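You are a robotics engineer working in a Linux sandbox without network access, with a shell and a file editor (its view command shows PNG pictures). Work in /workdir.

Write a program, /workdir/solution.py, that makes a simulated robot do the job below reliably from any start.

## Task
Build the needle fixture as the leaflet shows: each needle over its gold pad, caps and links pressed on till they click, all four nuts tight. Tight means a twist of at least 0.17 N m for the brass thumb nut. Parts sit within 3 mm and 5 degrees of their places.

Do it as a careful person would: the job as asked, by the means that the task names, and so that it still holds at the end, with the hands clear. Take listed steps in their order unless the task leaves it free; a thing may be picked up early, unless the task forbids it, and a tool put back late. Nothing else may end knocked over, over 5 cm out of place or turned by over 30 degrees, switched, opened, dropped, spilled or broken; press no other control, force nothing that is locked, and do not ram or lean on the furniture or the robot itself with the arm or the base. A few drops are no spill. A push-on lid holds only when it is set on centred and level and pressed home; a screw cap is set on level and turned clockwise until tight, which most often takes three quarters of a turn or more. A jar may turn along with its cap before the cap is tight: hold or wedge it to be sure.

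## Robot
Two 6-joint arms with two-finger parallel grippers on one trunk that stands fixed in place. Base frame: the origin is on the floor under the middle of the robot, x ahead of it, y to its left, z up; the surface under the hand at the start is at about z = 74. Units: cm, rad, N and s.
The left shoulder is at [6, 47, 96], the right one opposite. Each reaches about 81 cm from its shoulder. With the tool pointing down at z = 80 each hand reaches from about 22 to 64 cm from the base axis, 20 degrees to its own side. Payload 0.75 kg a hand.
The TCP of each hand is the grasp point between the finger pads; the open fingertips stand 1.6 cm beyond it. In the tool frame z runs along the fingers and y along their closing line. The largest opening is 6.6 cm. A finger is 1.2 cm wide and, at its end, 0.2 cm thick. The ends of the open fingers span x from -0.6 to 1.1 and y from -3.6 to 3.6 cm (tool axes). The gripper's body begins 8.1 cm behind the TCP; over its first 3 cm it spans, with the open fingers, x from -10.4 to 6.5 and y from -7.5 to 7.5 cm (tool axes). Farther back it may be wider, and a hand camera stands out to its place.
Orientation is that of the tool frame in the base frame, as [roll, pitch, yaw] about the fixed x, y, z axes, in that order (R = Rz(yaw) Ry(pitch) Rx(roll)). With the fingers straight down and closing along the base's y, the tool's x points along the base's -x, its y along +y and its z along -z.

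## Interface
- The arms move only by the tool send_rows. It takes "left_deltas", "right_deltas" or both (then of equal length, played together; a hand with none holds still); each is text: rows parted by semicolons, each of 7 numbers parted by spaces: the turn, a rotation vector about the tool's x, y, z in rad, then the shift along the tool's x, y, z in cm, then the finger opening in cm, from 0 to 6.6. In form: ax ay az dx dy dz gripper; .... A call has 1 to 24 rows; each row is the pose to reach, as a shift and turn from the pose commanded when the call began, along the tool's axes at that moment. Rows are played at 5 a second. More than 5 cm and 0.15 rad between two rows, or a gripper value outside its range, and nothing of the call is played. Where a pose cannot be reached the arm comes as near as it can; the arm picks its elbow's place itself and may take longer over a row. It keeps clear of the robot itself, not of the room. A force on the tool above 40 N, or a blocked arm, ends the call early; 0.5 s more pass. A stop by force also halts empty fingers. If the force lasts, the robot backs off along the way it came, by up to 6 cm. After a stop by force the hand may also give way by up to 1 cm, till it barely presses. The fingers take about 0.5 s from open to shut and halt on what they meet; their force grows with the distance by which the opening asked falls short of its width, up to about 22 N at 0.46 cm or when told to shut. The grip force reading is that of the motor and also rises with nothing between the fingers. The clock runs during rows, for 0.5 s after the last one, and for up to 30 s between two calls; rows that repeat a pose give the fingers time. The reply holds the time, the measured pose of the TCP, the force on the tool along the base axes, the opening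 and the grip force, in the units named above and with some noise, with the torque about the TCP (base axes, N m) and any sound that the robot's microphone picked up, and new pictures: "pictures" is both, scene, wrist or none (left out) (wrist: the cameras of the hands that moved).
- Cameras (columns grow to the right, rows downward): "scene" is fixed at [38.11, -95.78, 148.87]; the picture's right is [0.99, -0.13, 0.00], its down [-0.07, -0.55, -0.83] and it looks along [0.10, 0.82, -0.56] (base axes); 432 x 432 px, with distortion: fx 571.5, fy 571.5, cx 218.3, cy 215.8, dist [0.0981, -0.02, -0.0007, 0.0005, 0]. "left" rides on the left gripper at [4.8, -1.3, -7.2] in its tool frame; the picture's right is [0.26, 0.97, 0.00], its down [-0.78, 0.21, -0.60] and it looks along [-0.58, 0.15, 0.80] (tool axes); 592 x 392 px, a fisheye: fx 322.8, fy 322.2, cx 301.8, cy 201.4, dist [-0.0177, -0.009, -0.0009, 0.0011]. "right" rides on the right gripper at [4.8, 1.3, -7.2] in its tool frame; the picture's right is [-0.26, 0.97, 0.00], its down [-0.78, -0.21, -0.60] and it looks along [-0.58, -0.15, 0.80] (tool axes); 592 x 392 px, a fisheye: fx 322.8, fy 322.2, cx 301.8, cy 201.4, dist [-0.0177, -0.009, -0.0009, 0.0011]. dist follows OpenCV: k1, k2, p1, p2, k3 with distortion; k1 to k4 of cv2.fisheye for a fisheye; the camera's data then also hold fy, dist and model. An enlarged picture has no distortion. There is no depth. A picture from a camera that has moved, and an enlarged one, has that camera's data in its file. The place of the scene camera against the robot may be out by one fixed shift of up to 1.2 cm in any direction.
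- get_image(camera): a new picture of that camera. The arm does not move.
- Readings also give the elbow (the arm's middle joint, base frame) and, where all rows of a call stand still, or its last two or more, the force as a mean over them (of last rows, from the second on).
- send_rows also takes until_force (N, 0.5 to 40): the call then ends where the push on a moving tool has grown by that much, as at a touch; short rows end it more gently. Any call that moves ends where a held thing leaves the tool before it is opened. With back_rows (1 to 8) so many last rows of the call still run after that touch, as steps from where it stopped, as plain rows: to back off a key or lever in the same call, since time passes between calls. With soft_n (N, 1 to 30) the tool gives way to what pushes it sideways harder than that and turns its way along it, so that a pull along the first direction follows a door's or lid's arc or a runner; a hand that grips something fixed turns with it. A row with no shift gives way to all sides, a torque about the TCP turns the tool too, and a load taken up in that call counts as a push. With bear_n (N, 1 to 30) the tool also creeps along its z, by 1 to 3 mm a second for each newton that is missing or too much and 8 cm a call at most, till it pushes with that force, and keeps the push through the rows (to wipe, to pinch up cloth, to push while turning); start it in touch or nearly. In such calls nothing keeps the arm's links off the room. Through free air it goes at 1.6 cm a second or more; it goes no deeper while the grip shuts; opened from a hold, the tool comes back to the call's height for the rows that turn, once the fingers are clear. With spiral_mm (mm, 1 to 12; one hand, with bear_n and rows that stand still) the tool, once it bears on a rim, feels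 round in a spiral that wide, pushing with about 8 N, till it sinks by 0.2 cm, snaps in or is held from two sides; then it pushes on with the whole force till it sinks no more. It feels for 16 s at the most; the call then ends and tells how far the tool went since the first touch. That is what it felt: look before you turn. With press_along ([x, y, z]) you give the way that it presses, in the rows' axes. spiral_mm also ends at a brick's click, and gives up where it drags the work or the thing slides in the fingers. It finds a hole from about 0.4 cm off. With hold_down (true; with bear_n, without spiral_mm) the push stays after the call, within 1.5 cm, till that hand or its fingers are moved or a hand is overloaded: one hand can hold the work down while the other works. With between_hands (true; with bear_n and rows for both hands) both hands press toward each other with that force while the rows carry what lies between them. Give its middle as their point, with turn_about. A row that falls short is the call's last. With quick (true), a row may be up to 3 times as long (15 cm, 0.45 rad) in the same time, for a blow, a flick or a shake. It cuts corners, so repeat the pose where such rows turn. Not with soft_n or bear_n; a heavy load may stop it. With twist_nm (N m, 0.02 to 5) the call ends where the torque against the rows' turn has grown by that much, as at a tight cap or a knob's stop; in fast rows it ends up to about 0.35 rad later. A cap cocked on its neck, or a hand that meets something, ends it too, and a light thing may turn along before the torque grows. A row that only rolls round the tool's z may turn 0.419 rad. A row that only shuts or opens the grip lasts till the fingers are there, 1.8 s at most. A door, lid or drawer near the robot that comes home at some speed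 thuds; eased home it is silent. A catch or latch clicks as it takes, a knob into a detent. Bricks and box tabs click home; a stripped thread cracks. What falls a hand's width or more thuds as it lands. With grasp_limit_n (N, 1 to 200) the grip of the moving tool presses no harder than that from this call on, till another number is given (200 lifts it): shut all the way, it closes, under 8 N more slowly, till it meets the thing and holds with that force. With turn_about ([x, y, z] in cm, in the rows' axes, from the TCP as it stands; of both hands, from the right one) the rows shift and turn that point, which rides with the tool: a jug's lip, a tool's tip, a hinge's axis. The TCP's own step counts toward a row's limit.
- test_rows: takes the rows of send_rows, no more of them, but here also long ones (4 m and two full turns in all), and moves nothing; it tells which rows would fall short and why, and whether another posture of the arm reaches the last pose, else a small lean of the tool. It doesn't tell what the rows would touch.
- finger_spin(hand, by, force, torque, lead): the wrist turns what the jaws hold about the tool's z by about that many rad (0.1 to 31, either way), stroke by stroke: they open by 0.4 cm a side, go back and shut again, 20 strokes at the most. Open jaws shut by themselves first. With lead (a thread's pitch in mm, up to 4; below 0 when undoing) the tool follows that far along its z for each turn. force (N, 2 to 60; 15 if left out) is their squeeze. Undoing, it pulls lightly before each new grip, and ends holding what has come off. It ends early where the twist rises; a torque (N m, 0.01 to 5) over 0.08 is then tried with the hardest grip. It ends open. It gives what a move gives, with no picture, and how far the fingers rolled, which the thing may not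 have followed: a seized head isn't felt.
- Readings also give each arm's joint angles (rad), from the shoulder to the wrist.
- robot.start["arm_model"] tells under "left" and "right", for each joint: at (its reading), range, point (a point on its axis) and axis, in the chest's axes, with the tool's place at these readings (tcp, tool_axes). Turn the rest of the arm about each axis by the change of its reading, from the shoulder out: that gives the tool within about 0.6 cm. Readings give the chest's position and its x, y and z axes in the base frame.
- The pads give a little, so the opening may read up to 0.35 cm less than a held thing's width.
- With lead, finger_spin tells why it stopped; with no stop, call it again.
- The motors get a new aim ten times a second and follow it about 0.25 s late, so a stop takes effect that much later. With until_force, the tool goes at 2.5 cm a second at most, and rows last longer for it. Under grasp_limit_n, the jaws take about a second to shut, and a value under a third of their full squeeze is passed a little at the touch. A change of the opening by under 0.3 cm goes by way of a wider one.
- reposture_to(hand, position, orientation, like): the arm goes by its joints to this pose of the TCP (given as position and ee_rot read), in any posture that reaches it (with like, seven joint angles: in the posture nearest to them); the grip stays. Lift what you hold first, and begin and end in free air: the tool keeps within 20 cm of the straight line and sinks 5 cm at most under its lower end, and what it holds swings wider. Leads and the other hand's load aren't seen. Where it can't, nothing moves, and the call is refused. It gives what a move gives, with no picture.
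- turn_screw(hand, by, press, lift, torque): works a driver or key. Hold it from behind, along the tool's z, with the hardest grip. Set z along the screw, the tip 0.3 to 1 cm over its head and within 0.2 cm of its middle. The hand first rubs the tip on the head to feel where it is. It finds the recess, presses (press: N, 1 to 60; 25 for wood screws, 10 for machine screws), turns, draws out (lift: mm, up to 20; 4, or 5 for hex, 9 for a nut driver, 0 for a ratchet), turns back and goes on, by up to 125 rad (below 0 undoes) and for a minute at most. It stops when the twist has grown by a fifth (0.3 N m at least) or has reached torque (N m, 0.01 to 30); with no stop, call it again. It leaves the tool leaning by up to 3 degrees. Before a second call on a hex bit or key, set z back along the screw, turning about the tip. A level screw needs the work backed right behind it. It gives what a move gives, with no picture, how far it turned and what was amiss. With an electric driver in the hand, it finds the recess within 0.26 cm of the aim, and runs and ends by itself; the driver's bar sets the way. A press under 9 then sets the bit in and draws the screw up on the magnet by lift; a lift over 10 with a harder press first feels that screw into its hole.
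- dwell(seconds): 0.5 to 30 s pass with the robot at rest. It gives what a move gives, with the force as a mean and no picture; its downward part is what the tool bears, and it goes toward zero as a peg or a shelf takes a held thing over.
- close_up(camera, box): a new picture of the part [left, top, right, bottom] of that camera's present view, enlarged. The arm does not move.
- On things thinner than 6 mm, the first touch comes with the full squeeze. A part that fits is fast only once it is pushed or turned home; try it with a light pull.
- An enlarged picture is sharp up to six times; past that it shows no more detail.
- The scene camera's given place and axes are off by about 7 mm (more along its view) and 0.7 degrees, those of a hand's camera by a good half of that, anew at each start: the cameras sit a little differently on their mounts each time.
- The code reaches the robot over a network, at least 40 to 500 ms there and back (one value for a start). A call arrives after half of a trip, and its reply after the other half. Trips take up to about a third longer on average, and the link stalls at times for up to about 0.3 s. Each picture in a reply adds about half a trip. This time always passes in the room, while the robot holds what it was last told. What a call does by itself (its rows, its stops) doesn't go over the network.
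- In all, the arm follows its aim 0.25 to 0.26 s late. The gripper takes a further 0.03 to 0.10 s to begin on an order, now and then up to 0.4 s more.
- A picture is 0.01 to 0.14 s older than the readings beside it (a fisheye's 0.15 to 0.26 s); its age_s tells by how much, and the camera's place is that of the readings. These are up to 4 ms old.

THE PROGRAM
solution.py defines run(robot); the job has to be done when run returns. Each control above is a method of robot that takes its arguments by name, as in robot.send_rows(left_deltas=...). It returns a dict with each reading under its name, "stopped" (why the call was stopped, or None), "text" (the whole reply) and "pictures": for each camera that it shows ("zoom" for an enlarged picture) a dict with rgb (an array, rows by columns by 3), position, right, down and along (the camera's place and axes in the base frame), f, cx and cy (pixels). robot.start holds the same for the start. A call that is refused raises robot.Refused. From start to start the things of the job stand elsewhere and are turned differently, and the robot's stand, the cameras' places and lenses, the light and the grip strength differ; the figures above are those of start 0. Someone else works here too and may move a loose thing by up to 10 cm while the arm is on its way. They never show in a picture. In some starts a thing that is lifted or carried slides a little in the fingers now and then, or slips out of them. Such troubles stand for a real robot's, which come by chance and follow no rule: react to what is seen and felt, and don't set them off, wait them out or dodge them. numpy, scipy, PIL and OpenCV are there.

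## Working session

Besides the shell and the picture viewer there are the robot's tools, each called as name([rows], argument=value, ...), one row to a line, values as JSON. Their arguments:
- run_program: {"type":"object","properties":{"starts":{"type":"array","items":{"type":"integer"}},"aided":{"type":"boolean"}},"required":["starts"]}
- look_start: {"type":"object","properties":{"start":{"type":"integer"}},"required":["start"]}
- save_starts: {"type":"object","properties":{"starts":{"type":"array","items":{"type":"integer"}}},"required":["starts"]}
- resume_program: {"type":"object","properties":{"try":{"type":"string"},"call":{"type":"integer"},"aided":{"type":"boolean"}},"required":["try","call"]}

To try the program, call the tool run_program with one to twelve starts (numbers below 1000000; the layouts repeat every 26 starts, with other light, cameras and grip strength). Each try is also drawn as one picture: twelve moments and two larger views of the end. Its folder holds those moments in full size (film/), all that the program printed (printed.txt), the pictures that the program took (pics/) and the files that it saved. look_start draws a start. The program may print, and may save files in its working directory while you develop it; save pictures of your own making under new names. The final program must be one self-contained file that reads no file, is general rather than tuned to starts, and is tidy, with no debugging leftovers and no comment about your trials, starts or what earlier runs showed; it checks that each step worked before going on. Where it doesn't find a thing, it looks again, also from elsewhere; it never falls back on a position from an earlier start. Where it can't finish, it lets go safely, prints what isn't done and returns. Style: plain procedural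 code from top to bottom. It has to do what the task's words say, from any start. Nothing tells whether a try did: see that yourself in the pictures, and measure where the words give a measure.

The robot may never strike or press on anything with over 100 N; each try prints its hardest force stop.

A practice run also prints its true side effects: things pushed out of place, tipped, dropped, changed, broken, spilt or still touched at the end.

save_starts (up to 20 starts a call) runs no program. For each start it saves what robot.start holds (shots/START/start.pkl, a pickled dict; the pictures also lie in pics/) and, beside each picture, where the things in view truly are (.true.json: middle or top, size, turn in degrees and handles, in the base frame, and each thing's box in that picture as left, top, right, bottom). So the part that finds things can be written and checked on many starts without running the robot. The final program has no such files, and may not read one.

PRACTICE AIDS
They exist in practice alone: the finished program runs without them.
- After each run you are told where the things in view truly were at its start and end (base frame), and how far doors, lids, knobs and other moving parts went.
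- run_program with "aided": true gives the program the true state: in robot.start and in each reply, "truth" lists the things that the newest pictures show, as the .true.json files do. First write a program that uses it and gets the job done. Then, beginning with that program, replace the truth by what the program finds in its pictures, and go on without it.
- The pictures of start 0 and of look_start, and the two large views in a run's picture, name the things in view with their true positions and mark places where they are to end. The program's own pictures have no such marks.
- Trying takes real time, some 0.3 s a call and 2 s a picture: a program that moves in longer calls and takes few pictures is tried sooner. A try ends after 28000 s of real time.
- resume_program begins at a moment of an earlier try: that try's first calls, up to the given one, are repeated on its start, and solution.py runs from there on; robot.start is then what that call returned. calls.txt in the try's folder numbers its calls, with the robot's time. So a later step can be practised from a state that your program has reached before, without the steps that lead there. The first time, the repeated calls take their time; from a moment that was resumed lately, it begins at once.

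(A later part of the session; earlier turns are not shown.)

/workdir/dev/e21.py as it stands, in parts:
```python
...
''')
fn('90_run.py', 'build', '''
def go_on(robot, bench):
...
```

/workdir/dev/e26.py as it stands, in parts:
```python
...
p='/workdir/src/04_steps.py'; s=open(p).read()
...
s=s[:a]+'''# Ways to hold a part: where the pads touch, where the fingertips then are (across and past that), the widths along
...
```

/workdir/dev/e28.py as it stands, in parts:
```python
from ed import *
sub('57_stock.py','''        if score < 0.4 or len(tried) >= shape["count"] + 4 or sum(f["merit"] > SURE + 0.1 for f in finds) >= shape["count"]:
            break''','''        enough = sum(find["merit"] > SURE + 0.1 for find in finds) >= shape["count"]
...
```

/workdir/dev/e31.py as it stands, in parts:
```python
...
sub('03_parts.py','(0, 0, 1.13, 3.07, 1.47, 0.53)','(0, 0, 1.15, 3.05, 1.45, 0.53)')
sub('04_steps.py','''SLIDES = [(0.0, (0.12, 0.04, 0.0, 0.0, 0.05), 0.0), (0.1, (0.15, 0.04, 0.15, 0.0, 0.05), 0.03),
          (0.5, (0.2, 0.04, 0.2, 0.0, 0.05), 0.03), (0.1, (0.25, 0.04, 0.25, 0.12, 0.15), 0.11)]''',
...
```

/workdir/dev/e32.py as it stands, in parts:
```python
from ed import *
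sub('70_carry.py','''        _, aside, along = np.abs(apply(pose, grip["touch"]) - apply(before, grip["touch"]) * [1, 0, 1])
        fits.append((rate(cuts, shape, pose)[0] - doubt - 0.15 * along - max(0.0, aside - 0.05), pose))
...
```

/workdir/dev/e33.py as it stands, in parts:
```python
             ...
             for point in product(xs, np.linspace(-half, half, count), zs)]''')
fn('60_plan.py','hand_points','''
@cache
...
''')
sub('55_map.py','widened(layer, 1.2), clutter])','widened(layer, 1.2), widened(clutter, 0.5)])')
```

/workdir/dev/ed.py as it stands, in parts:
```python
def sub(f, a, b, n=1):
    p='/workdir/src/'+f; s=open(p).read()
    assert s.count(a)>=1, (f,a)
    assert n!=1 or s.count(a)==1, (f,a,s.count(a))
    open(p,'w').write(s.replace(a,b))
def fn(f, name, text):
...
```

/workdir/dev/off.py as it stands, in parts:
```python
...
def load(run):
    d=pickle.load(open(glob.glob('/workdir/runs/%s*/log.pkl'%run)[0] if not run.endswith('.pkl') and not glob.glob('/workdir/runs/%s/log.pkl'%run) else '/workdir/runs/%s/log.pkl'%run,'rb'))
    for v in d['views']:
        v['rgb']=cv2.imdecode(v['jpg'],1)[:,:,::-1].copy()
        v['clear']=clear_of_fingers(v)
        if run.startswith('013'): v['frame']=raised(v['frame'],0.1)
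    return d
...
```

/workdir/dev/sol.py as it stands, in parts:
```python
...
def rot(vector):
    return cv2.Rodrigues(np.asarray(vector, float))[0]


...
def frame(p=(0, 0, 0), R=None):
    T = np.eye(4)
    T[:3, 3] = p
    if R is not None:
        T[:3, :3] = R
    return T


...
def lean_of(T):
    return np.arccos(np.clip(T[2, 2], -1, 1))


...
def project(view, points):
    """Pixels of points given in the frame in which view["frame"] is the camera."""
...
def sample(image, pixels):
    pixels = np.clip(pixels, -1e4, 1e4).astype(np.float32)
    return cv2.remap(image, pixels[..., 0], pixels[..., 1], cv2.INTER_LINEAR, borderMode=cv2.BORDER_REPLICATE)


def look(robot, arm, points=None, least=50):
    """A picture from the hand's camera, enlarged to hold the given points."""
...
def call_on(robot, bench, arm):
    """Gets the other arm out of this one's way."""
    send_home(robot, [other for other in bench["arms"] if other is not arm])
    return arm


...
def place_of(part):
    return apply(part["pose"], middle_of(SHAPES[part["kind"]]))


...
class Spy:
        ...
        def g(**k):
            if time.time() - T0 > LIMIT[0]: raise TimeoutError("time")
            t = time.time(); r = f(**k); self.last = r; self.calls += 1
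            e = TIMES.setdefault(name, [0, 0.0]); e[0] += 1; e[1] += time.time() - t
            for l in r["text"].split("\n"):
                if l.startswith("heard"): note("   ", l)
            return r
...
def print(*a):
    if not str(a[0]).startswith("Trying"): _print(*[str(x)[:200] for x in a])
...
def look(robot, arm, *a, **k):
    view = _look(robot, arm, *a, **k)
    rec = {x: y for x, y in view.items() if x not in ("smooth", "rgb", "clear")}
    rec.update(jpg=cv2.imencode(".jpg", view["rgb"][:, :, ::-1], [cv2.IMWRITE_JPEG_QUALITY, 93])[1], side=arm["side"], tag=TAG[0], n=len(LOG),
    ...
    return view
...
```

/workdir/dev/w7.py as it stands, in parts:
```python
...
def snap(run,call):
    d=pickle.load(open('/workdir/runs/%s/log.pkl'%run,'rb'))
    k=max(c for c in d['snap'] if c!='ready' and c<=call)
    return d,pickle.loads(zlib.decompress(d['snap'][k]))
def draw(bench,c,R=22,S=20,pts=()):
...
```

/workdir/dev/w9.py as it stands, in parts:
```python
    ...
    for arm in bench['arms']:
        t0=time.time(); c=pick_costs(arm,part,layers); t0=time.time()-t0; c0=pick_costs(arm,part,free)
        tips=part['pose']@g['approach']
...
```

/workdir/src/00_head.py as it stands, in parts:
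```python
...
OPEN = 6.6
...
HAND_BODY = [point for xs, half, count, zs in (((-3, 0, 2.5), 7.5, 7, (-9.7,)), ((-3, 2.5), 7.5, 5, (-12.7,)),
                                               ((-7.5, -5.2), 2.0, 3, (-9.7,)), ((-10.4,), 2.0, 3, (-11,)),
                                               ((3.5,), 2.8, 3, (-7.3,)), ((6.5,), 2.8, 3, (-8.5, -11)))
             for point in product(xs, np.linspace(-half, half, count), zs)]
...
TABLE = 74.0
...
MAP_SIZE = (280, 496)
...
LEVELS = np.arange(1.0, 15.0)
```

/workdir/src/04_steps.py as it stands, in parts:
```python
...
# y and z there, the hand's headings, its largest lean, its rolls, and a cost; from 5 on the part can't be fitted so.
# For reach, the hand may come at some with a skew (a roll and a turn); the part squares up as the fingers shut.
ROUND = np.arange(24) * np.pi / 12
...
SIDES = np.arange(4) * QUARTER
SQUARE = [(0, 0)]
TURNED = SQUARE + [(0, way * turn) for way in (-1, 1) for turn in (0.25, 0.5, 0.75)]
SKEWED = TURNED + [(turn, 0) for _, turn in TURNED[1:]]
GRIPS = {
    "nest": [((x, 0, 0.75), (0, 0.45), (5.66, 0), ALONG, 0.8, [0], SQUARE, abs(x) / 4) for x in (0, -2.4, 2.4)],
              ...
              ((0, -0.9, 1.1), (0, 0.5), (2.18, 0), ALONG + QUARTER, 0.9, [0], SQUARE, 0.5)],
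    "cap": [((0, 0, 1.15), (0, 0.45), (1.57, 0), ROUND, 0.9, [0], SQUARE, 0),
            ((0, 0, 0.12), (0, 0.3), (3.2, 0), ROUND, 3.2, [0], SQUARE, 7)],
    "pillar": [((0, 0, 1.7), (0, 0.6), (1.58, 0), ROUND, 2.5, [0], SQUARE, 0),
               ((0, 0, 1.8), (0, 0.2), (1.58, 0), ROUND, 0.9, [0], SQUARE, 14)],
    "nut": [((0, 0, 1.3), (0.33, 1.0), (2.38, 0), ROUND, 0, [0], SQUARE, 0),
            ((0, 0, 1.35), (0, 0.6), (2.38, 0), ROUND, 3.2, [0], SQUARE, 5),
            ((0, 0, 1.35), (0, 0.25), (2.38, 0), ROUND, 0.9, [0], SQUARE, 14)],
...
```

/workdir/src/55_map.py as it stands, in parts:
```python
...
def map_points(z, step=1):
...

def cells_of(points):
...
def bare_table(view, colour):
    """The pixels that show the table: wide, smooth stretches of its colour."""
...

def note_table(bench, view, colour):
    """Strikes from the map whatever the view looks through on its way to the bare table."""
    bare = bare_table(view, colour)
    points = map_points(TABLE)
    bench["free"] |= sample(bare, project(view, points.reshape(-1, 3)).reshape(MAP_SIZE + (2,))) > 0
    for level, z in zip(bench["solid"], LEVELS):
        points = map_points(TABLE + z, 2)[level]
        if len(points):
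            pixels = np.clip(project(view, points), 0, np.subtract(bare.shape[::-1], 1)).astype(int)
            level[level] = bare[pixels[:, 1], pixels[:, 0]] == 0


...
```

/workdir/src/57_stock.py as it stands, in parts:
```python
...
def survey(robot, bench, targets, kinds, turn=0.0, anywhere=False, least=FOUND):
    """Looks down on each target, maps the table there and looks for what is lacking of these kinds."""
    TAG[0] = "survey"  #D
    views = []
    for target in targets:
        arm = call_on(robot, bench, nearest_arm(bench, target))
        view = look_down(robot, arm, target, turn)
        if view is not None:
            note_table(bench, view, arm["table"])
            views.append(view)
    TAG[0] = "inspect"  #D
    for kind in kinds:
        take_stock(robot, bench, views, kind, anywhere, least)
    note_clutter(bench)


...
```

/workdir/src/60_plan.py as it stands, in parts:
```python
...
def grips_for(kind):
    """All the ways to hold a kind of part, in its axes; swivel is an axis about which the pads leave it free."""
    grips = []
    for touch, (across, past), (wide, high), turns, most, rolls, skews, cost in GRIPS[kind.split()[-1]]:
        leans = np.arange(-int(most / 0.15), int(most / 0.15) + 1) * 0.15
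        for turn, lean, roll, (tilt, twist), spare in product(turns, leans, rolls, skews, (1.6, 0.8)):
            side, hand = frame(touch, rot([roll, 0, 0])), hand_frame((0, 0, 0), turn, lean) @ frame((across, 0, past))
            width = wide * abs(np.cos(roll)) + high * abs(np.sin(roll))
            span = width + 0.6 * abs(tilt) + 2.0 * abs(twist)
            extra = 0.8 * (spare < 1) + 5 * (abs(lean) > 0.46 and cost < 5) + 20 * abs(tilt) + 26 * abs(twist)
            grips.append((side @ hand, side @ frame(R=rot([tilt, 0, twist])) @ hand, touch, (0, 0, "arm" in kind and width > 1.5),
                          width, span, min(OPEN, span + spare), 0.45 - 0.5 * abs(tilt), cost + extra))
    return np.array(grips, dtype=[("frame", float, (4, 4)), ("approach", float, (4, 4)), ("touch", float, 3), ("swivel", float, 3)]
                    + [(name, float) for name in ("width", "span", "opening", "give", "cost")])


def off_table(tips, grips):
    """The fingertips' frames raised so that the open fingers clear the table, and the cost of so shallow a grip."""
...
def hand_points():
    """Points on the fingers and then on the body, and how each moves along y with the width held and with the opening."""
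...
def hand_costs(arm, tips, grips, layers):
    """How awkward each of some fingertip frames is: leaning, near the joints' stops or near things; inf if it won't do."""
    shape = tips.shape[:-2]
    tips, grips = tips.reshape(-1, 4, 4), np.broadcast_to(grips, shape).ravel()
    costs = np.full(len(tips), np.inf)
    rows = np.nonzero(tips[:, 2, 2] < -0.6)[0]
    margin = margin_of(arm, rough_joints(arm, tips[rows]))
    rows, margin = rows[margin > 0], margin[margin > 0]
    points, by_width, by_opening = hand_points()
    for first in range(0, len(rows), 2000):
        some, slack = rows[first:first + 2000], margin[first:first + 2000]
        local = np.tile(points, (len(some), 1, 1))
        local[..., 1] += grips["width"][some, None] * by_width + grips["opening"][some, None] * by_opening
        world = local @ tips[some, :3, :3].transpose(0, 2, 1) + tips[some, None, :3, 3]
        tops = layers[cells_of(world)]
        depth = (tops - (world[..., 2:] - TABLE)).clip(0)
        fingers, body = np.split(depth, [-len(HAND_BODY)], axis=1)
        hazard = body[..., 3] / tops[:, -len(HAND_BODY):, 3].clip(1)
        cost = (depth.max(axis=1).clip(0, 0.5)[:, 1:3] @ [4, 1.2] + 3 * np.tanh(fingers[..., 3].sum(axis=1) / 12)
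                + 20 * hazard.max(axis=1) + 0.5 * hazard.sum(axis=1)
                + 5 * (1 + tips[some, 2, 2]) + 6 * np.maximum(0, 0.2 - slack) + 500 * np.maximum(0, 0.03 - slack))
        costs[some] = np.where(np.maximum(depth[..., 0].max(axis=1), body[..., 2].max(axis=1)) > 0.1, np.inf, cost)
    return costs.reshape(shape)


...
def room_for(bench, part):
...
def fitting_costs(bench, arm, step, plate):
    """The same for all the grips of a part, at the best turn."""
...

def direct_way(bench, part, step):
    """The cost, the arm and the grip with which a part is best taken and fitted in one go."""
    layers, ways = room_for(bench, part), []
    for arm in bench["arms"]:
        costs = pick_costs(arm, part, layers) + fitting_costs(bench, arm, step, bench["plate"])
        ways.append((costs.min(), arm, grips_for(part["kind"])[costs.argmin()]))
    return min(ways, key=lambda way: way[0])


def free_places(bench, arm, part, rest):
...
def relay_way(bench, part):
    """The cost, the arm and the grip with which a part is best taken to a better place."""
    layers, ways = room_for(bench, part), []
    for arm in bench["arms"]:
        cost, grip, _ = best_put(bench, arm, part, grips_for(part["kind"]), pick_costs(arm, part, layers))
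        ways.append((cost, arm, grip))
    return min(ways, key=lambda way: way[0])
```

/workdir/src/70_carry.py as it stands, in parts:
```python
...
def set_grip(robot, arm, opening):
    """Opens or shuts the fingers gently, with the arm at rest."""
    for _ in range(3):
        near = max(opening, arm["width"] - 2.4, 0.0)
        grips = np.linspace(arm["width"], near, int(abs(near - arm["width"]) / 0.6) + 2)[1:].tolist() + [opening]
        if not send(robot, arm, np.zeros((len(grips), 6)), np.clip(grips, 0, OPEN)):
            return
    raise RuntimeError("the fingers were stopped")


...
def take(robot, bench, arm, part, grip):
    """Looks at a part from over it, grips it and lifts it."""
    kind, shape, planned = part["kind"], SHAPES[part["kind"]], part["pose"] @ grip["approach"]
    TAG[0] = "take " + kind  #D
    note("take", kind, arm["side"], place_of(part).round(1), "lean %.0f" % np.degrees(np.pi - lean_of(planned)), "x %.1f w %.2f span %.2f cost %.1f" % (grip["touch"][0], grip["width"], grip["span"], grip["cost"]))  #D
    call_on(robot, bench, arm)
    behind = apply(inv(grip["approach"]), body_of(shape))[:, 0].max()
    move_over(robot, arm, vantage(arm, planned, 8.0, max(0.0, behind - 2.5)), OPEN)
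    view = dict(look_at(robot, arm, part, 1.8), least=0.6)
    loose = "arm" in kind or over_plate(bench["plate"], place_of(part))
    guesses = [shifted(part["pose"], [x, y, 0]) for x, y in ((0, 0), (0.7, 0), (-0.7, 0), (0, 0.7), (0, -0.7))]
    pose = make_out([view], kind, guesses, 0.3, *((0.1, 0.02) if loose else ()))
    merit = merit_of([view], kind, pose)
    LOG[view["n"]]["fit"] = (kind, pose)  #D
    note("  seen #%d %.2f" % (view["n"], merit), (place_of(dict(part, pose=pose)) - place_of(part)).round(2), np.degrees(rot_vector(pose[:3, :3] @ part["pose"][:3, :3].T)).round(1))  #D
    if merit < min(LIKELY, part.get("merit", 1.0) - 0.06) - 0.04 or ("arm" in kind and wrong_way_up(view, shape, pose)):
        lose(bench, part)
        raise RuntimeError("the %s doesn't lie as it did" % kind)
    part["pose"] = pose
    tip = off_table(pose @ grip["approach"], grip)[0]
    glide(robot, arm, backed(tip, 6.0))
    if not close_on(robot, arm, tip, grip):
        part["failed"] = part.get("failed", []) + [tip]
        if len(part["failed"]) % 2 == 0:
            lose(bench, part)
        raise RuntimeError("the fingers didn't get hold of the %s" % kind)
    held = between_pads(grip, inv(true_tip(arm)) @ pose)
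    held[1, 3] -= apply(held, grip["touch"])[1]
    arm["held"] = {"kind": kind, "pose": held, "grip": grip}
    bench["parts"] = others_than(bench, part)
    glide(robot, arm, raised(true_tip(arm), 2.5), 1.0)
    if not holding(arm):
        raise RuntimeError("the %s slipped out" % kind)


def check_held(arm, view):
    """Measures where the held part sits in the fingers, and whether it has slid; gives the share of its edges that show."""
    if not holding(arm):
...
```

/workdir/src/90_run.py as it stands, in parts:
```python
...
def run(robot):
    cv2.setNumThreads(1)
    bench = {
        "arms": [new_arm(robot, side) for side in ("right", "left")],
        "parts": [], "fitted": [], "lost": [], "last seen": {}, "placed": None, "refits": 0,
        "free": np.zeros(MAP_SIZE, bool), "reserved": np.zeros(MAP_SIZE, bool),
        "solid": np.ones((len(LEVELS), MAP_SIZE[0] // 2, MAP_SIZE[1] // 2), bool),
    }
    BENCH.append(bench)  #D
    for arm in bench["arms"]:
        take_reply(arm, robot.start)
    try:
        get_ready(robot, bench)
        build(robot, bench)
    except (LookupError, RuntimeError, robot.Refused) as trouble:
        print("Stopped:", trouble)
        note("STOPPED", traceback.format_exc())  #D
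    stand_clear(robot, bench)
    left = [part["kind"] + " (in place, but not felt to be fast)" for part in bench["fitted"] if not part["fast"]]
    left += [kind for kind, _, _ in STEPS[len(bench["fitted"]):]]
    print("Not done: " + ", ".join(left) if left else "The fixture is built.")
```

View /workdir/pics/m.png

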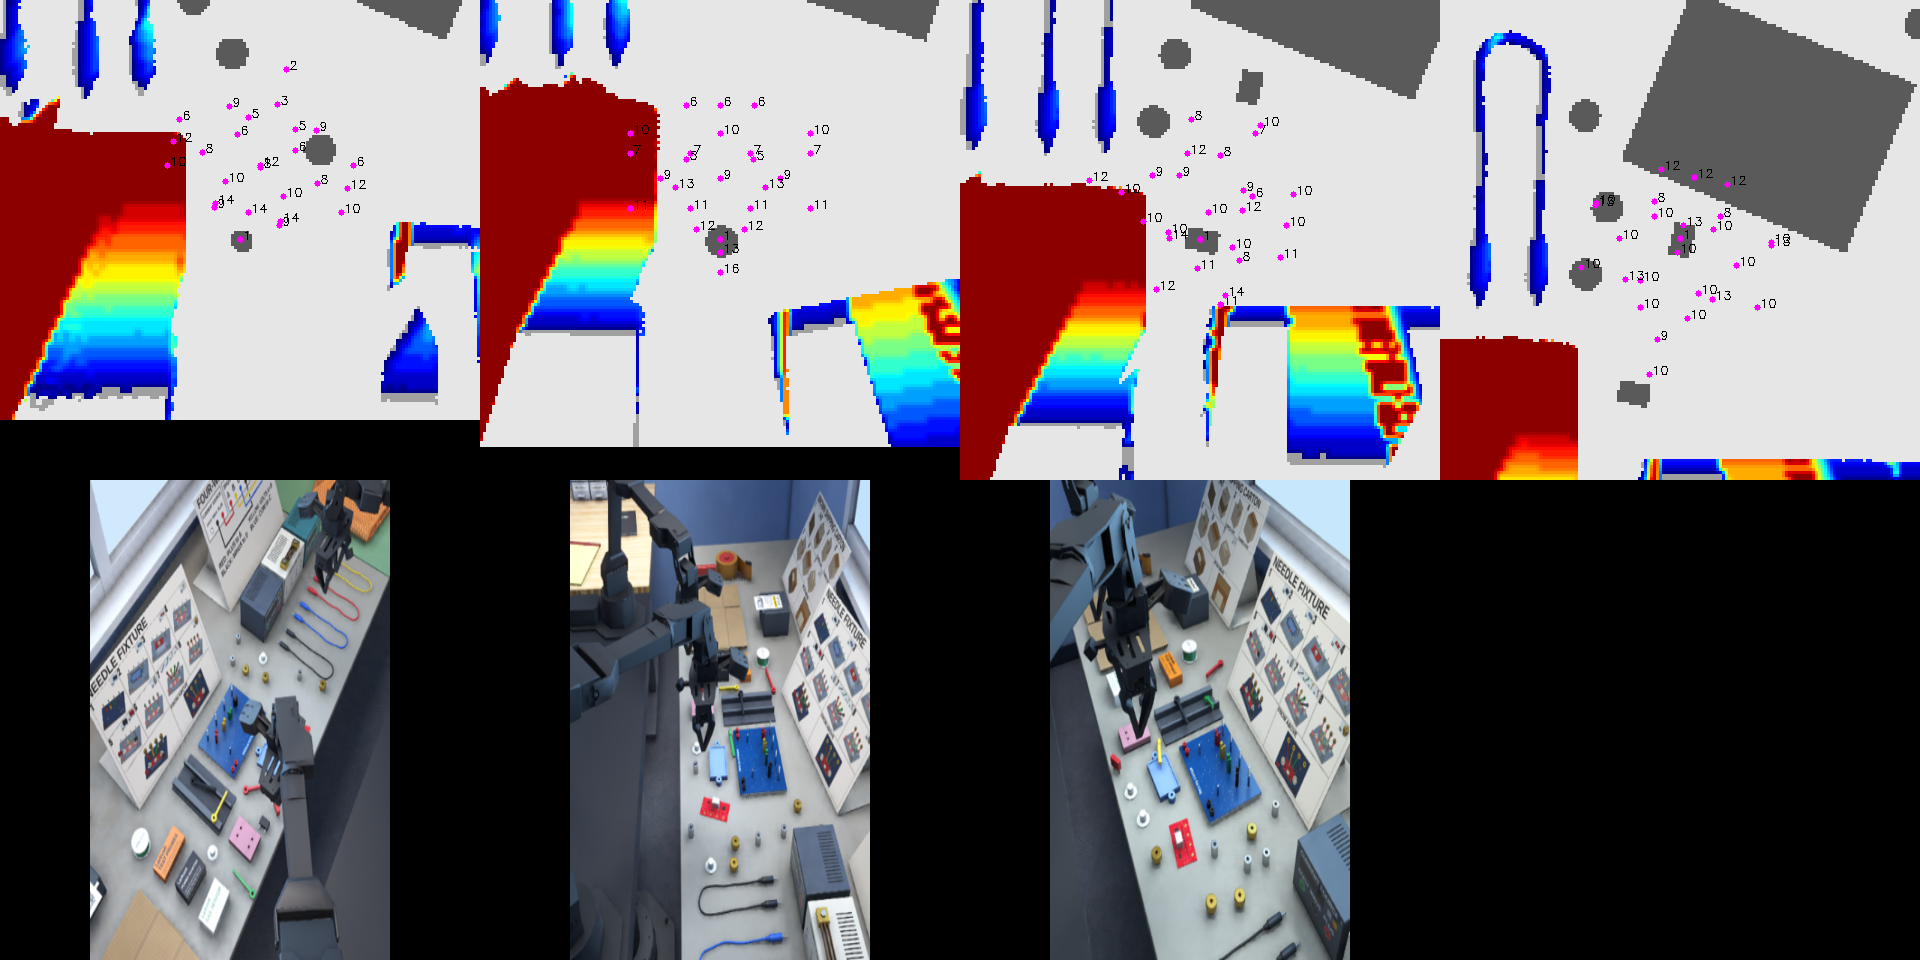

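```bash
cd /workdir/dev; cat > e34.py <<'EOF'
from ed import *
sub('04_steps.py','''SKEWED = TURNED + [(turn, 0) for _, turn in TURNED[1:]]''','''TILTED = SQUARE + [(way * tilt, 0) for way in (-1, 1) for tilt in (0.25, 0.45)]
SKEWED = TURNED + [(turn, 0) for _, turn in TURNED[1:]]''')
sub('04_steps.py','''"cap": [((0, 0, 1.15), (0, 0.45), (1.57, 0), ROUND, 0.9, [0], SQUARE, 0),''','''"cap": [((0, 0, 1.15), (0, 0.45), (1.57, 0), ROUND, 0.9, [0], TILTED, 0),''')
sub('04_steps.py','''ROUND, 2.5, [0], SQUARE, 0),''','''ROUND, 2.5, [0], TILTED, 0),''')
sub('04_steps.py','''(2.38, 0), ROUND, 3.2, [0], SQUARE, 5),''','''(2.38, 0), ROUND, 3.2, [0], TILTED, 5),''')
sub('04_steps.py',"# For reach, the hand may come at some with a skew (a roll and a turn); the part squares up as the fingers shut.",
"# For reach or room, the hand may come at some with a skew (a tilt and a turn); the part squares up as the fingers shut.")
sub('60_plan.py','''            grips.append((side @ hand, side @ frame(R=rot([tilt, 0, twist])) @ hand, touch, (0, 0, "arm" in kind and width > 1.5),
''','''            skew = frame(R=rot([tilt * np.cos(turn), tilt * np.sin(turn), twist]))
            grips.append((side @ hand, side @ skew @ hand, touch, (0, 0, "arm" in kind and width > 1.5),
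''')
fn('60_plan.py','pick_costs','''
def pick_costs(bench, arm, part, layers):
    """The cost of taking a part with each of its grips; those like one that has missed cost more."""
    grips = grips_for(part["kind"])
    tips, shallow = off_table(part["pose"] @ grips["approach"], grips)
    costs = hand_costs(arm, tips, grips, layers) + grips["cost"] + shallow
    for tip in bench["missed"]:
        costs += 5 * np.exp(-((tips - tip)[:, :3] ** 2 @ [3, 3, 3, 0.5]).sum(axis=1))
    return costs
''')
fn('60_plan.py','direct_way','''
def direct_way(bench, part, step):
    """The cost, the arm and the grip with which a part is best taken and fitted in one go."""
    layers, ways = room_for(bench, part), []
    for arm in bench["arms"]:
        costs = pick_costs(bench, arm, part, layers) + fitting_costs(bench, arm, step, bench["plate"])
        ways.append((costs.min(), arm, grips_for(part["kind"])[costs.argmin()]))
    return min(ways, key=lambda way: way[0])
''')
sub('60_plan.py','pick_costs(arm, part, layers))','pick_costs(bench, arm, part, layers))')
sub('70_carry.py','''    call_on(robot, bench, arm)
    behind =''','''    call_on(robot, bench, arm)
    bench["missed"].append(planned)
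    behind =''')
sub('70_carry.py','''        part["failed"] = part.get("failed", []) + [tip]
        if len(part["failed"]) % 2 == 0:
''','''        part["misses"] = part.get("misses", 0) + 1
        if part["misses"] == 2:
''')
sub('70_carry.py','''        raise RuntimeError("the %s slipped out" % kind)


def check_held''','''        raise RuntimeError("the %s slipped out" % kind)
    bench["missed"].pop()


def check_held''')
sub('90_run.py','"lost": [], "last seen": {},','"lost": [], "last seen": {}, "missed": [],')
EOF
python3 e34.py; ./build.sh; sed -i "s/    return d,pickle.loads(zlib.decompress(d\['snap'\]\[k\]))/    b=pickle.loads(zlib.decompress(d['snap'][k])); b.setdefault('missed',[]); return d,b/" w7.py; sed -i 's/pick_costs(arm/pick_costs(bench,arm/g' w9.py; python3 w9.py; cat > w10.py <<'EOF'
from w7 import *
for f in sorted(glob.glob('/workdir/runs/02[02]_start*/log.pkl')):
    d=pickle.load(open(f,'rb')); bench=d['snap'].get('ready')
    if not bench: continue
    bench['missed']=[]; out=[]
    for part in bench['parts']:
        layers=room_for(bench,part); free=layers.copy(); free[...,3]=-1
        c=np.concatenate([pick_costs(bench,arm,part,layers) for arm in bench['arms']]); c0=np.concatenate([pick_costs(bench,arm,part,free) for arm in bench['arms']])
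        if c.min()-c0.min()>1.0 or c.min()>9: out.append('%s(%.0f,%.0f) %.1f/%.1f/%.1f'%(part['kind'].replace(' ','_'),*place_of(part)[:2],c0.min(),c0[c.argmin()],c.min()))
    print(f.split('/')[-2][2:],*out)
EOF
python3 w10.py
```

```text
2479 solution.py
022_start2 [ 72.973 -28.687  75.212] 0.0
   right cost 12.9 clutter 0.0 lean 53 x [ 0.4 -0.5  0.8] y [-0.5 -0.8 -0.2] margin 0.04 10.0 0.03s
   right cost 13.7 clutter 0.0 lean 53 x [ 0.4 -0.5  0.8] y [-0.5 -0.8 -0.2] margin 0.04 10.8 0.03s
   right cost 15.6 clutter 8.4 lean 43 x [ 0.7 -0.2  0.7] y [-0.3 -1.   0. ] margin 0.06 5.0 0.03s
022_start7 [ 70.747 -24.719  74.909] 0.0
   right cost 17.8 clutter 10.5 lean 34 x [-0.8 -0.  -0.6] y [ 0.  1. -0.] margin 0.09 5.8 0.02s
   right cost 18.2 clutter 11.0 lean 34 x [0.8 0.  0.6] y [-0. -1.  0.] margin 0.12 5.8 0.02s
   right cost 18.9 clutter 11.7 lean 43 x [-0.7  0.2 -0.7] y [ 0.3  1.  -0. ] margin 0.06 5.0 0.02s
022_start8 [ 63.939 -24.692  74.81 ] 90.0
   right cost 12.7 clutter 5.9 lean 16 x [ 0.2  1.  -0.1] y [ 0.9 -0.2  0.3] margin 0.11 5.0 0.02s
   right cost 13.4 clutter 6.1 lean 16 x [ 0.2  1.  -0.1] y [ 0.9 -0.2  0.3] margin 0.11 5.8 0.02s
   right cost 13.9 clutter 7.5 lean 16 x [0.2 1.  0.1] y [ 0.9 -0.2  0.3] margin 0.20 5.0 0.02s
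022_start8 [ 51.155 -20.702  74.806] 90.0
   right cost 5.0 clutter 0.0 lean 4 x [ 1.  -0.2 -0.1] y [-0.2 -1.  -0. ] margin 0.32 5.0 0.03s
   right cost 5.0 clutter 0.0 lean 4 x [-1.   0.2  0.1] y [0.2 1.  0. ] margin 0.30 5.0 0.03s
   right cost 5.0 clutter 0.0 lean 5 x [-1.   0.2 -0.1] y [0.2 1.  0. ] margin 0.38 5.0 0.03s
0_start0 nut(60,-25) 0.6/5.2/5.2 red_link(49,25) 0.0/0.8/6.2 red_arm(59,15) 0.1/0.4/6.5 yellow_arm(52,14) 0.1/0.8/7.3 green_arm(65,19) 1.1/1.1/10.1
0_start1 cap(34,35) 0.0/0.1/4.1 nut(66,-16) 5.9/7.1/16.0 black_link(42,25) 0.0/0.5/1.3 red_arm(57,25) 0.0/1.3/5.2 yellow_arm(45,35) 0.0/0.1/11.6 green_arm(63,26) 0.1/1.0/4.0
0_start12 nut(60,-33) 0.0/5.1/5.1 red_link(39,10) 6.1/6.1/8.0 black_link(33,14) 0.0/1.2/2.1 red_arm(62,6) 0.8/1.0/13.5 green_arm(63,14) 6.7/8.1/21.1 black_arm(52,6) 0.1/1.0/6.1
0_start13 red_arm(49,31) 0.0/0.2/6.8 black_arm(72,35) 18.0/18.1/18.1
0_start3 nut(60,-29) 0.1/5.1/5.1 black_link(48,20) 0.0/1.1/6.7 red_arm(59,10) 0.2/0.7/7.6 green_arm(48,11) 0.0/1.2/3.8
0_start4 red_link(41,17) 6.6/6.8/17.0 black_link(40,26) 0.0/0.0/6.1 red_arm(55,18) 0.2/0.7/10.6 yellow_arm(41,10) 0.6/0.9/5.7 green_arm(58,27) 0.8/1.1/10.2 black_arm(62,21) 6.2/14.8/14.8
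0_start5 nut(63,-26) 5.2/7.5/7.5 black_link(32,23) 0.0/1.1/1.1 red_arm(44,25) 0.0/0.0/8.6 yellow_arm(48,16) 0.0/0.5/3.5 green_arm(62,18) 0.8/0.8/6.5 black_arm(55,20) 0.0/0.3/6.9
0_start9 red_link(39,36) 0.0/0.1/4.8 black_link(59,37) 0.0/1.0/5.1 red_arm(51,35) 0.0/0.6/10.0 yellow_arm(64,35) 1.6/2.4/11.9 green_arm(58,23) 12.7/13.8/16.4 black_arm(51,27) 0.0/0.1/7.1
2_start10 red_arm(56,19) 0.7/0.7/3.6 green_arm(63,21) 0.1/0.4/1.4 black_arm(52,18) 0.6/1.3/1.9
2_start11 red_arm(48,21) 0.0/0.2/5.8 yellow_arm(43,30) 0.0/0.5/9.1 green_arm(62,19) 6.9/13.3/16.5
2_start14 red_link(72,24) 14.3/20.0/20.0 black_link(38,27) 0.0/1.5/1.5 red_arm(56,17) 0.0/0.6/3.6 green_arm(64,26) 6.3/7.6/10.2 black_arm(50,19) 0.0/0.0/3.0
2_start17 nut(55,-39) 0.0/5.2/5.2 green_arm(56,-0) 0.7/1.5/2.5
2_start2 pillar(73,-29) 6.6/7.2/15.7 yellow_arm(52,12) 0.0/0.6/4.5 black_arm(60,11) 1.6/8.4/15.2
2_start6 nut(65,-15) 6.0/7.3/7.3 red_link(37,35) 0.0/1.0/4.8 red_arm(59,24) 0.1/1.4/1.6 yellow_arm(51,25) 0.0/0.2/3.4 green_arm(66,34) 0.0/0.3/1.9
2_start7 nut(71,-25) 6.2/7.3/17.8 red_link(38,24) 0.0/1.1/1.1 yellow_arm(49,23) 0.0/0.9/7.4 green_arm(47,3) inf/inf/inf black_arm(53,15) 0.0/0.0/5.4
2_start8 black_link(44,25) 0.0/1.0/2.5 yellow_arm(44,8) 5.1/7.2/7.2 green_arm(62,14) 0.6/2.0/5.5 black_arm(53,16) 0.0/0.0/5.9/workdir/dev/w10.py:9: RuntimeWarning: invalid value encountered in scalar subtract
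  if c.min()-c0.min()>1.0 or c.min()>9: out.append('%s(%.0f,%.0f) %.1f/%.1f/%.1f'%(part['kind'].replace(' ','_'),*place_of(part)[:2],c0.min(),c0[c.argmin()],c.min()))
```

View /workdir/pics/m.png

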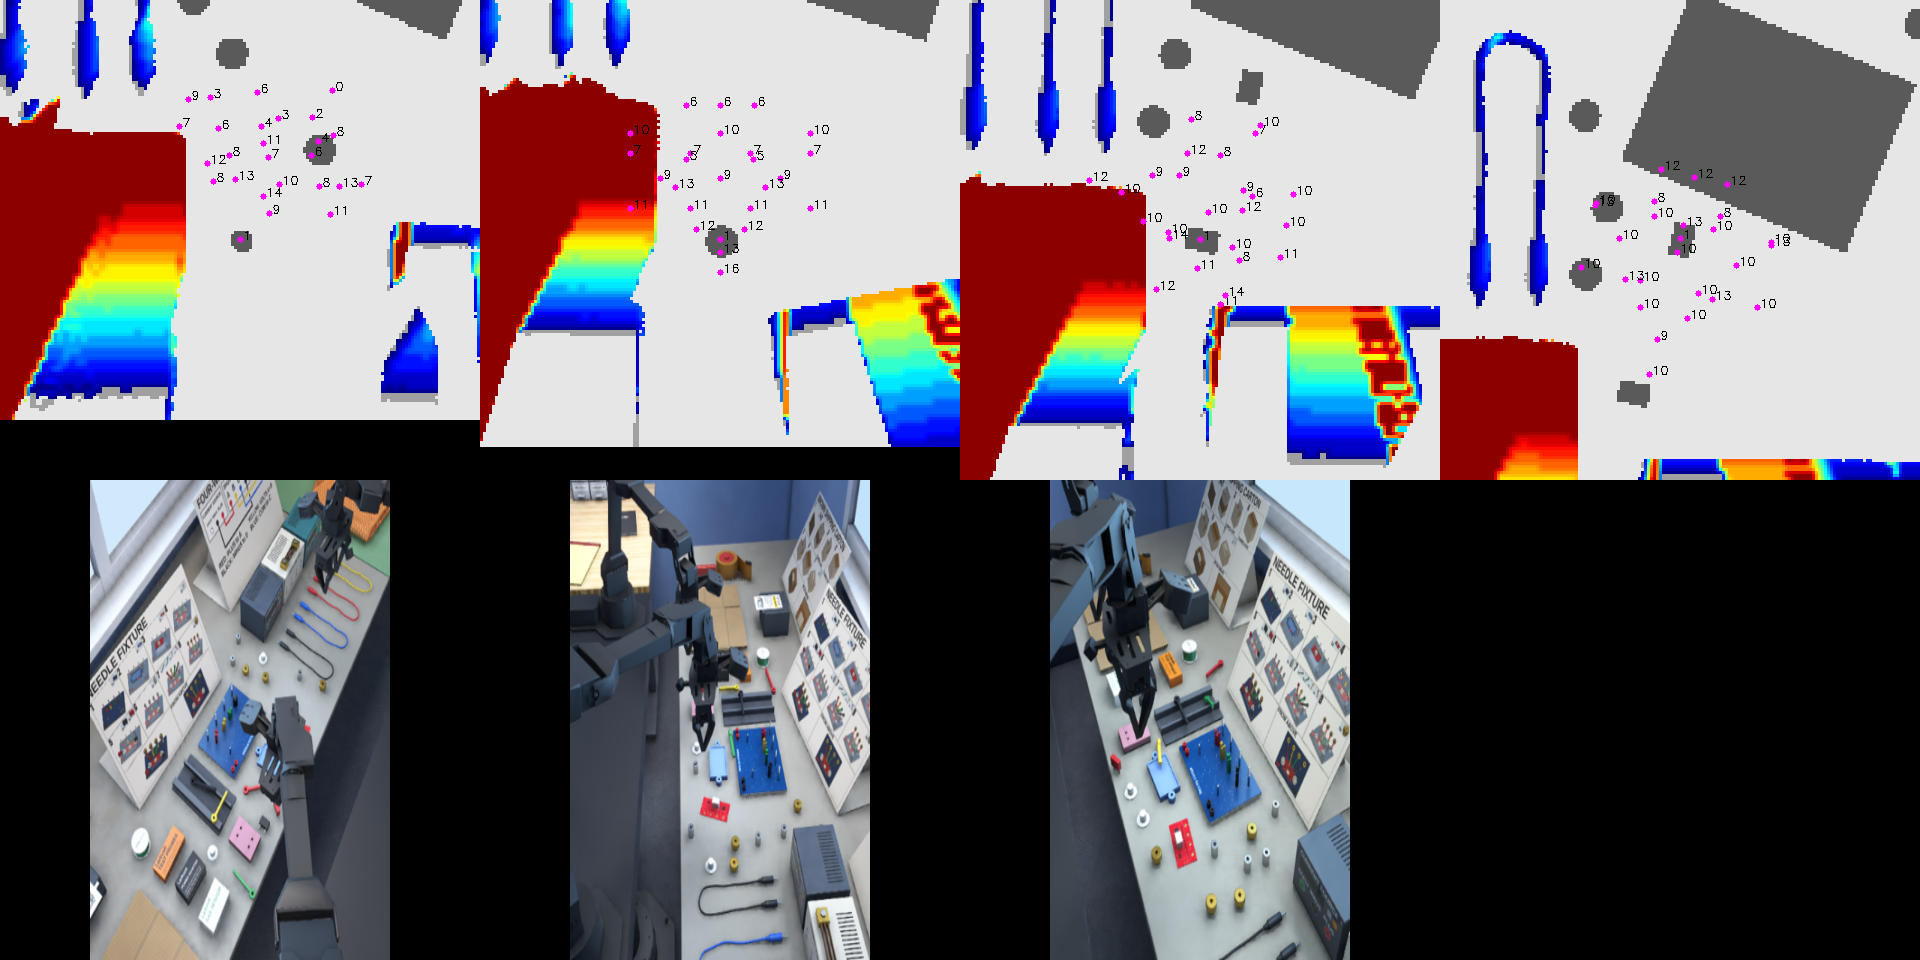

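```bash
cd /workdir/dev; cat > w11.py <<'EOF'
from w7 import *
d,bench=snap('022_start7',896); kind='nut'
part=max([p for p in bench['parts'] if p['kind']==kind],key=lambda p:place_of(p)[0]); arm=bench['arms'][0]
layers=room_for(bench,part); free=layers.copy(); free[...,3]=-1; g=grips_for(kind)
tips,sh=off_table(part['pose']@g['approach'],g)
h=hand_costs(arm,tips,g,layers); h0=hand_costs(arm,tips,g,free); lift=tips[:,2,3]-(part['pose']@g['approach'])[:,2,3]
for i in np.argsort(h+g['cost'])[:14]: print('%.1f clutter %.1f'%(h[i]+g['cost'][i],h[i]-h0[i]),g['cost'][i],'lift %.2f give %.2f'%(lift[i],g['give'][i]),'lean %.0f'%np.degrees(np.pi-lean_of(tips[i])),tips[i][:3,1].round(2),'z %.2f'%(tips[i][2,3]-74),g['opening'][i])
EOF
python3 w11.py; cat > x_wide.py <<'EOF'

def build(robot, bench):
    pass
EOF
cat > e35.py <<'EOF'
from ed import *
sub('57_stock.py','''            note_table(bench, view, arm["table"])
''','''            note_table(bench, view, arm["table"])
            note_heights(bench, look(robot, arm), arm["table"])
''')
fn('55_map.py','note_table','''
def note_heights(bench, view, colour):
    """Strikes from the map whatever the view looks through on its way to the bare table; gives the bare pixels."""
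    bare = bare_table(view, colour)
    for level, z in zip(bench["solid"], LEVELS):
        points = map_points(TABLE + z, 2)[level]
        if len(points):
            pixels = np.clip(project(view, points), 0, np.subtract(bare.shape[::-1], 1)).astype(int)
            level[level] = bare[pixels[:, 1], pixels[:, 0]] == 0
    return bare


def note_table(bench, view, colour):
    """The same for a view from above, which also tells where the table is free."""
    pixels = project(view, map_points(TABLE).reshape(-1, 3)).reshape(MAP_SIZE + (2,))
    bench["free"] |= sample(note_heights(bench, view, colour), pixels) > 0
''')
EOF
python3 e35.py; ./build.sh x_wide.py; cat build.sh
```

```text
16.5 clutter 0.0 14.0 lift 0.49 give 0.23 lean 49 [0.64 0.64 0.43] z 1.43 4.25
16.6 clutter 0.0 14.0 lift 0.49 give 0.23 lean 49 [-0.64 -0.64 -0.43] z 1.43 4.25
17.4 clutter 0.0 14.8 lift 0.32 give 0.23 lean 49 [0.64 0.64 0.43] z 1.26 3.45
17.5 clutter 0.0 14.8 lift 0.32 give 0.23 lean 49 [-0.64 -0.64 -0.43] z 1.26 3.45
17.8 clutter 10.5 5.8 lift 0.00 give 0.45 lean 34 [ 0.  1. -0.] z 0.84 3.1799999999999997
18.2 clutter 11.0 5.8 lift 0.00 give 0.45 lean 34 [-0. -1.  0.] z 0.84 3.1799999999999997
18.9 clutter 11.7 5.0 lift 0.00 give 0.45 lean 43 [ 0.26  0.97 -0.  ] z 0.89 3.98
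19.0 clutter 12.4 5.0 lift 0.00 give 0.45 lean 34 [ 0.  1. -0.] z 0.84 3.98
19.3 clutter 12.2 5.0 lift 0.00 give 0.45 lean 43 [-0.26 -0.97  0.  ] z 0.89 3.98
19.4 clutter 13.1 5.0 lift 0.00 give 0.45 lean 34 [-0. -1.  0.] z 0.84 3.98
19.7 clutter 11.7 5.8 lift 0.00 give 0.45 lean 43 [ 0.26  0.97 -0.  ] z 0.89 3.1799999999999997
20.0 clutter 12.5 5.8 lift 0.00 give 0.45 lean 43 [ 0.  1. -0.] z 0.89 3.1799999999999997
20.1 clutter 12.2 5.8 lift 0.00 give 0.45 lean 43 [-0.26 -0.97  0.  ] z 0.89 3.1799999999999997
20.8 clutter 13.1 5.8 lift 0.00 give 0.45 lean 43 [-0. -1.  0.] z 0.89 3.1799999999999997
2488 solution.py
#!/bin/bash
# usage: build.sh [final | dev files]
cd /workdir
cat src/*.py dev/hook.py > dev/sol.py
if [ "$1" = final ]; then cat src/*.py | grep -v '#D$' > solution.py; else cat src/*.py dev/hook.py $(for f in "$@"; do echo dev/$f; done) > solution.py; fi
python3 -m py_compile solution.py && python3 -m pyflakes solution.py 2>/dev/null; wc -l solution.py
```

```bash
cd /workdir/dev; cat > e36.py <<'EOF'
from ed import *
sub('04_steps.py','''SQUARE = [(0, 0)]
TURNED = SQUARE + [(0, way * turn) for way in (-1, 1) for turn in (0.25, 0.5, 0.75)]
TILTED = SQUARE + [(way * tilt, 0) for way in (-1, 1) for tilt in (0.25, 0.45)]
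SKEWED = TURNED + [(turn, 0) for _, turn in TURNED[1:]]''','''SQUARE = [(0, 0, 0)]
TURNED = SQUARE + [(0, way * turn, 0) for way in (-1, 1) for turn in (0.25, 0.5, 0.75)]
SKEWED = TURNED + [(turn, 0, 0) for _, turn, _ in TURNED[1:]]
ASIDE = SQUARE + [(0, 0, way * shift) for way in (-1, 1) for shift in (0.9, 1.7)]''')
sub('04_steps.py','TILTED','ASIDE',3)
sub('04_steps.py',"with a skew (a tilt and a turn); the part squares up as the fingers shut.","with a skew (tilt, turn and shift) that the shutting fingers take out.")
sub('60_plan.py','(tilt, twist), spare in','(tilt, twist, shift), spare in')
sub('60_plan.py','''            extra = 0.8 * (spare < 1) + 5 * (abs(lean) > 0.46 and cost < 5) + 20 * abs(tilt) + 26 * abs(twist)
            skew = frame(R=rot([tilt * np.cos(turn), tilt * np.sin(turn), twist]))
            grips.append((side @ hand, side @ skew @ hand, touch, (0, 0, "arm" in kind and width > 1.5),
                          width, span, min(OPEN, span + spare), 0.45 - 0.5 * abs(tilt), cost + extra))
''','''            extra = 0.8 * (spare < 1) + 5 * (abs(lean) > 0.46 and cost < 5) + np.abs([tilt, twist, shift]) @ [20, 26, 3]
            approach = side @ frame(R=rot([tilt, 0, twist])) @ hand @ frame((0, shift, 0))
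            grips.append((side @ hand, approach, touch, (0, 0, "arm" in kind and width > 1.5),
                          width, span, min(OPEN, span + spare + 2 * abs(shift)), 0.45 - 0.5 * abs(tilt), cost + extra))
''')
sub('60_plan.py','''        tops = layers[cells_of(world)]
        depth = (tops - (world[..., 2:] - TABLE)).clip(0)
        fingers, body = np.split(depth, [-len(HAND_BODY)], axis=1)
        hazard = body[..., 3] / tops[:, -len(HAND_BODY):, 3].clip(1)
        cost = (depth.max(axis=1).clip(0, 0.5)[:, 1:3] @ [4, 1.2] + 3 * np.tanh(fingers[..., 3].sum(axis=1) / 12)
                + 20 * hazard.max(axis=1) + 0.5 * hazard.sum(axis=1)
                + 5 * (1 + tips[some, 2, 2]) + 6 * np.maximum(0, 0.2 - slack) + 500 * np.maximum(0, 0.03 - slack))
        costs[some] = np.where(np.maximum(depth[..., 0].max(axis=1), body[..., 2].max(axis=1)) > 0.1, np.inf, cost)
''','''        tops = layers[cells_of(world)]
        tops[:, body, 0] = tops[:, body, 2].clip(1.0)
        depth = (tops - (world[..., 2:] - TABLE)).clip(0)
        hazard = depth[:, body, 3] / LEVELS[-1]
        cost = (depth.max(axis=1).clip(0, 0.5)[:, 1:3] @ [4, 1.2] + 3 * np.tanh(depth[:, fingers, 3].sum(axis=1) / 12)
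                + 25 * hazard.max(axis=1) + 0.5 * hazard.sum(axis=1)
                + 5 * (1 + tips[some, 2, 2]) + 6 * np.maximum(0, 0.2 - slack) + 500 * np.maximum(0, 0.03 - slack))
        costs[some] = np.where(depth[..., 0].max(axis=1) > 0.1, np.inf, cost)
''')
sub('60_plan.py','''    points, by_width, by_opening = hand_points()
''','''    points, by_width, by_opening = hand_points()
    fingers, body = slice(-len(HAND_BODY)), slice(-len(HAND_BODY), None)
''')
sub('70_carry.py','''        near = max(opening, arm["width"] - 2.4, 0.0)
        grips = np.linspace(arm["width"], near, int(abs(near - arm["width"]) / 0.6) + 2)[1:].tolist() + [opening]
''','''        grips = np.linspace(arm["width"], opening, int(abs(opening - arm["width"]) / 0.6) + 2)[1:].tolist() + [opening]
''')
EOF
python3 e36.py; ./build.sh x_wide.py; python3 w11.py | head -5; python3 w9.py; cat mock.py | head -40
```

```text
2488 solution.py
13.0 clutter 0.0 10.1 lift 0.00 give 0.45 lean 52 [ 0.26  0.97 -0.  ] z 0.96 6.6
13.8 clutter 0.0 10.899999999999999 lift 0.00 give 0.45 lean 52 [ 0.26  0.97 -0.  ] z 0.96 6.58
18.5 clutter 0.0 10.1 lift 0.00 give 0.45 lean 43 [-0.26 -0.97  0.  ] z 0.89 6.6
18.9 clutter 8.5 7.7 lift 0.00 give 0.45 lean 52 [ 0.26  0.97 -0.  ] z 0.96 5.78
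19.3 clutter 0.0 10.899999999999999 lift 0.00 give 0.45 lean 43 [-0.26 -0.97  0.  ] z 0.89 6.58
022_start2 [ 72.973 -28.687  75.212] 0.0
   right cost 17.6 clutter 10.5 lean 43 x [ 0.7 -0.2  0.7] y [-0.3 -1.   0. ] margin 0.06 5.0 0.02s
   right cost 17.7 clutter 10.4 lean 43 x [-0.7  0.2 -0.7] y [ 0.3  1.  -0. ] margin 0.05 5.0 0.02s
   right cost 18.4 clutter 10.5 lean 43 x [ 0.7 -0.2  0.7] y [-0.3 -1.   0. ] margin 0.06 5.8 0.02s
022_start7 [ 70.747 -24.719  74.909] 0.0
   right cost 13.0 clutter 0.0 lean 52 x [-0.6  0.2 -0.8] y [ 0.3  1.  -0. ] margin 0.03 10.1 0.02s
   right cost 13.8 clutter 0.0 lean 52 x [-0.6  0.2 -0.8] y [ 0.3  1.  -0. ] margin 0.03 10.899999999999999 0.02s
   right cost 18.5 clutter 0.0 lean 43 x [ 0.7 -0.2  0.7] y [-0.3 -1.   0. ] margin 0.02 10.1 0.02s
022_start8 [ 63.939 -24.692  74.81 ] 90.0
   right cost 14.0 clutter 7.2 lean 16 x [ 0.2  1.  -0.1] y [ 0.9 -0.2  0.3] margin 0.11 5.0 0.02s
   right cost 14.7 clutter 7.4 lean 16 x [ 0.2  1.  -0.1] y [ 0.9 -0.2  0.3] margin 0.11 5.8 0.02s
   right cost 15.5 clutter 9.2 lean 16 x [0.2 1.  0.1] y [ 0.9 -0.2  0.3] margin 0.20 5.0 0.02s
022_start8 [ 51.155 -20.702  74.806] 90.0
   right cost 5.0 clutter 0.0 lean 4 x [ 1.  -0.2 -0.1] y [-0.2 -1.  -0. ] margin 0.32 5.0 0.03s
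   right cost 5.0 clutter 0.0 lean 4 x [-1.   0.2  0.1] y [0.2 1.  0. ] margin 0.30 5.0 0.03s
   right cost 5.0 clutter 0.0 lean 5 x [-1.   0.2 -0.1] y [0.2 1.  0. ] margin 0.38 5.0 0.03s
from t4 import *
import sol
class Refused(Exception): pass
class Mock:
    Refused=Refused
    def __init__(s,b):
        s.b=b; s.arms={a['side']:a for a in b['arms']}; s.q={k:a['q'].copy() for k,a in s.arms.items()}
        s.aim={k:forward(a,a['q'])[0] for k,a in s.arms.items()}; s.w={k:6.6 for k in s.q}; s.stop={k:0 for k in s.q}; s.t=0; s.strokes=0; s.start=s.reply(); s.low=99
    def reply(s,stopped=None):
        r=dict(stopped=stopped,text='a snap' ,pictures={})
        for k,a in s.arms.items():
            T=forward(a,s.q[k])[0]
            r.update({k+'_position':T[:3,3],k+'_ee_rot':Rotation.from_matrix(T[:3,:3]).as_euler('xyz'),k+'_joint angles':np.insert(s.q[k],2,0),k+'_grip_width':s.w[k],k+'_contact_force':[0,0,0],k+'_moment':[0,0,0]})
        return r
    def go(s,k,T):
        a=s.arms[k]; q=read_joints(a,T,s.q[k]); q=read_joints(a,T,q); q=np.clip(s.q[k],2*q-lead(a,q,1),2*q-lead(a,q,-1))
        c=np.clip(q,a['range'][:,0],a['range'][:,1])
        if abs(c-q).max()>0.01: print('      RANGE',k,(q-c).round(2),TAG[0])
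        s.q[k]=c
    def send_rows(s,pictures=None,twist_nm=None,**k):
        (name,text),=k.items(); k=name.split('_')[0]
        rows=np.array([[float(x) for x in r.split()] for r in text.split(';')]); assert 1<=len(rows)<=24,len(rows)
        prev=np.eye(4); s.t+=0.2*len(rows)+0.8
        for r in rows:
            T=frame(r[3:6],rot(r[:3])); d=frame_step(inv(prev)@T); prev=T
            roll=abs(d[3:5]).max()<1e-3 and abs(d[:3]).max()<1e-3
            if np.linalg.norm(d[:3])>5 or np.linalg.norm(d[3:])>(0.419 if roll else 0.15) or not 0<=r[6]<=6.6: print('      REFUSED',d,r[6],TAG[0]); raise Refused('row')
        for r in rows:
            T=s.aim[k]@frame(r[3:6],rot(r[:3])); s.go(k,T); s.w[k]=max(r[6],s.stop[k])
        s.aim[k]=T
        if twist_nm:
            s.strokes+=1
            if s.strokes%8 in (7,0): return s.reply('torque')
        return s.reply()
    def reposture_to(s,hand,position,orientation,like):
        s.q[hand]=np.array(like)[JOINTS]; s.aim[hand]=frame(position,Rotation.from_euler('xyz',orientation).as_matrix()); s.go(hand,s.aim[hand]); s.t+=2
        return s.reply()
    def pic(s,k):
        a=s.arms[k]; T=forward(a,s.q[k])[0]@a['mount']; s.t+=2.2
        return dict(a['lens'],rgb=np.zeros((392,592,3),np.uint8),position=T[:3,3],right=T[:3,0],down=T[:3,1],along=T[:3,2])
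```

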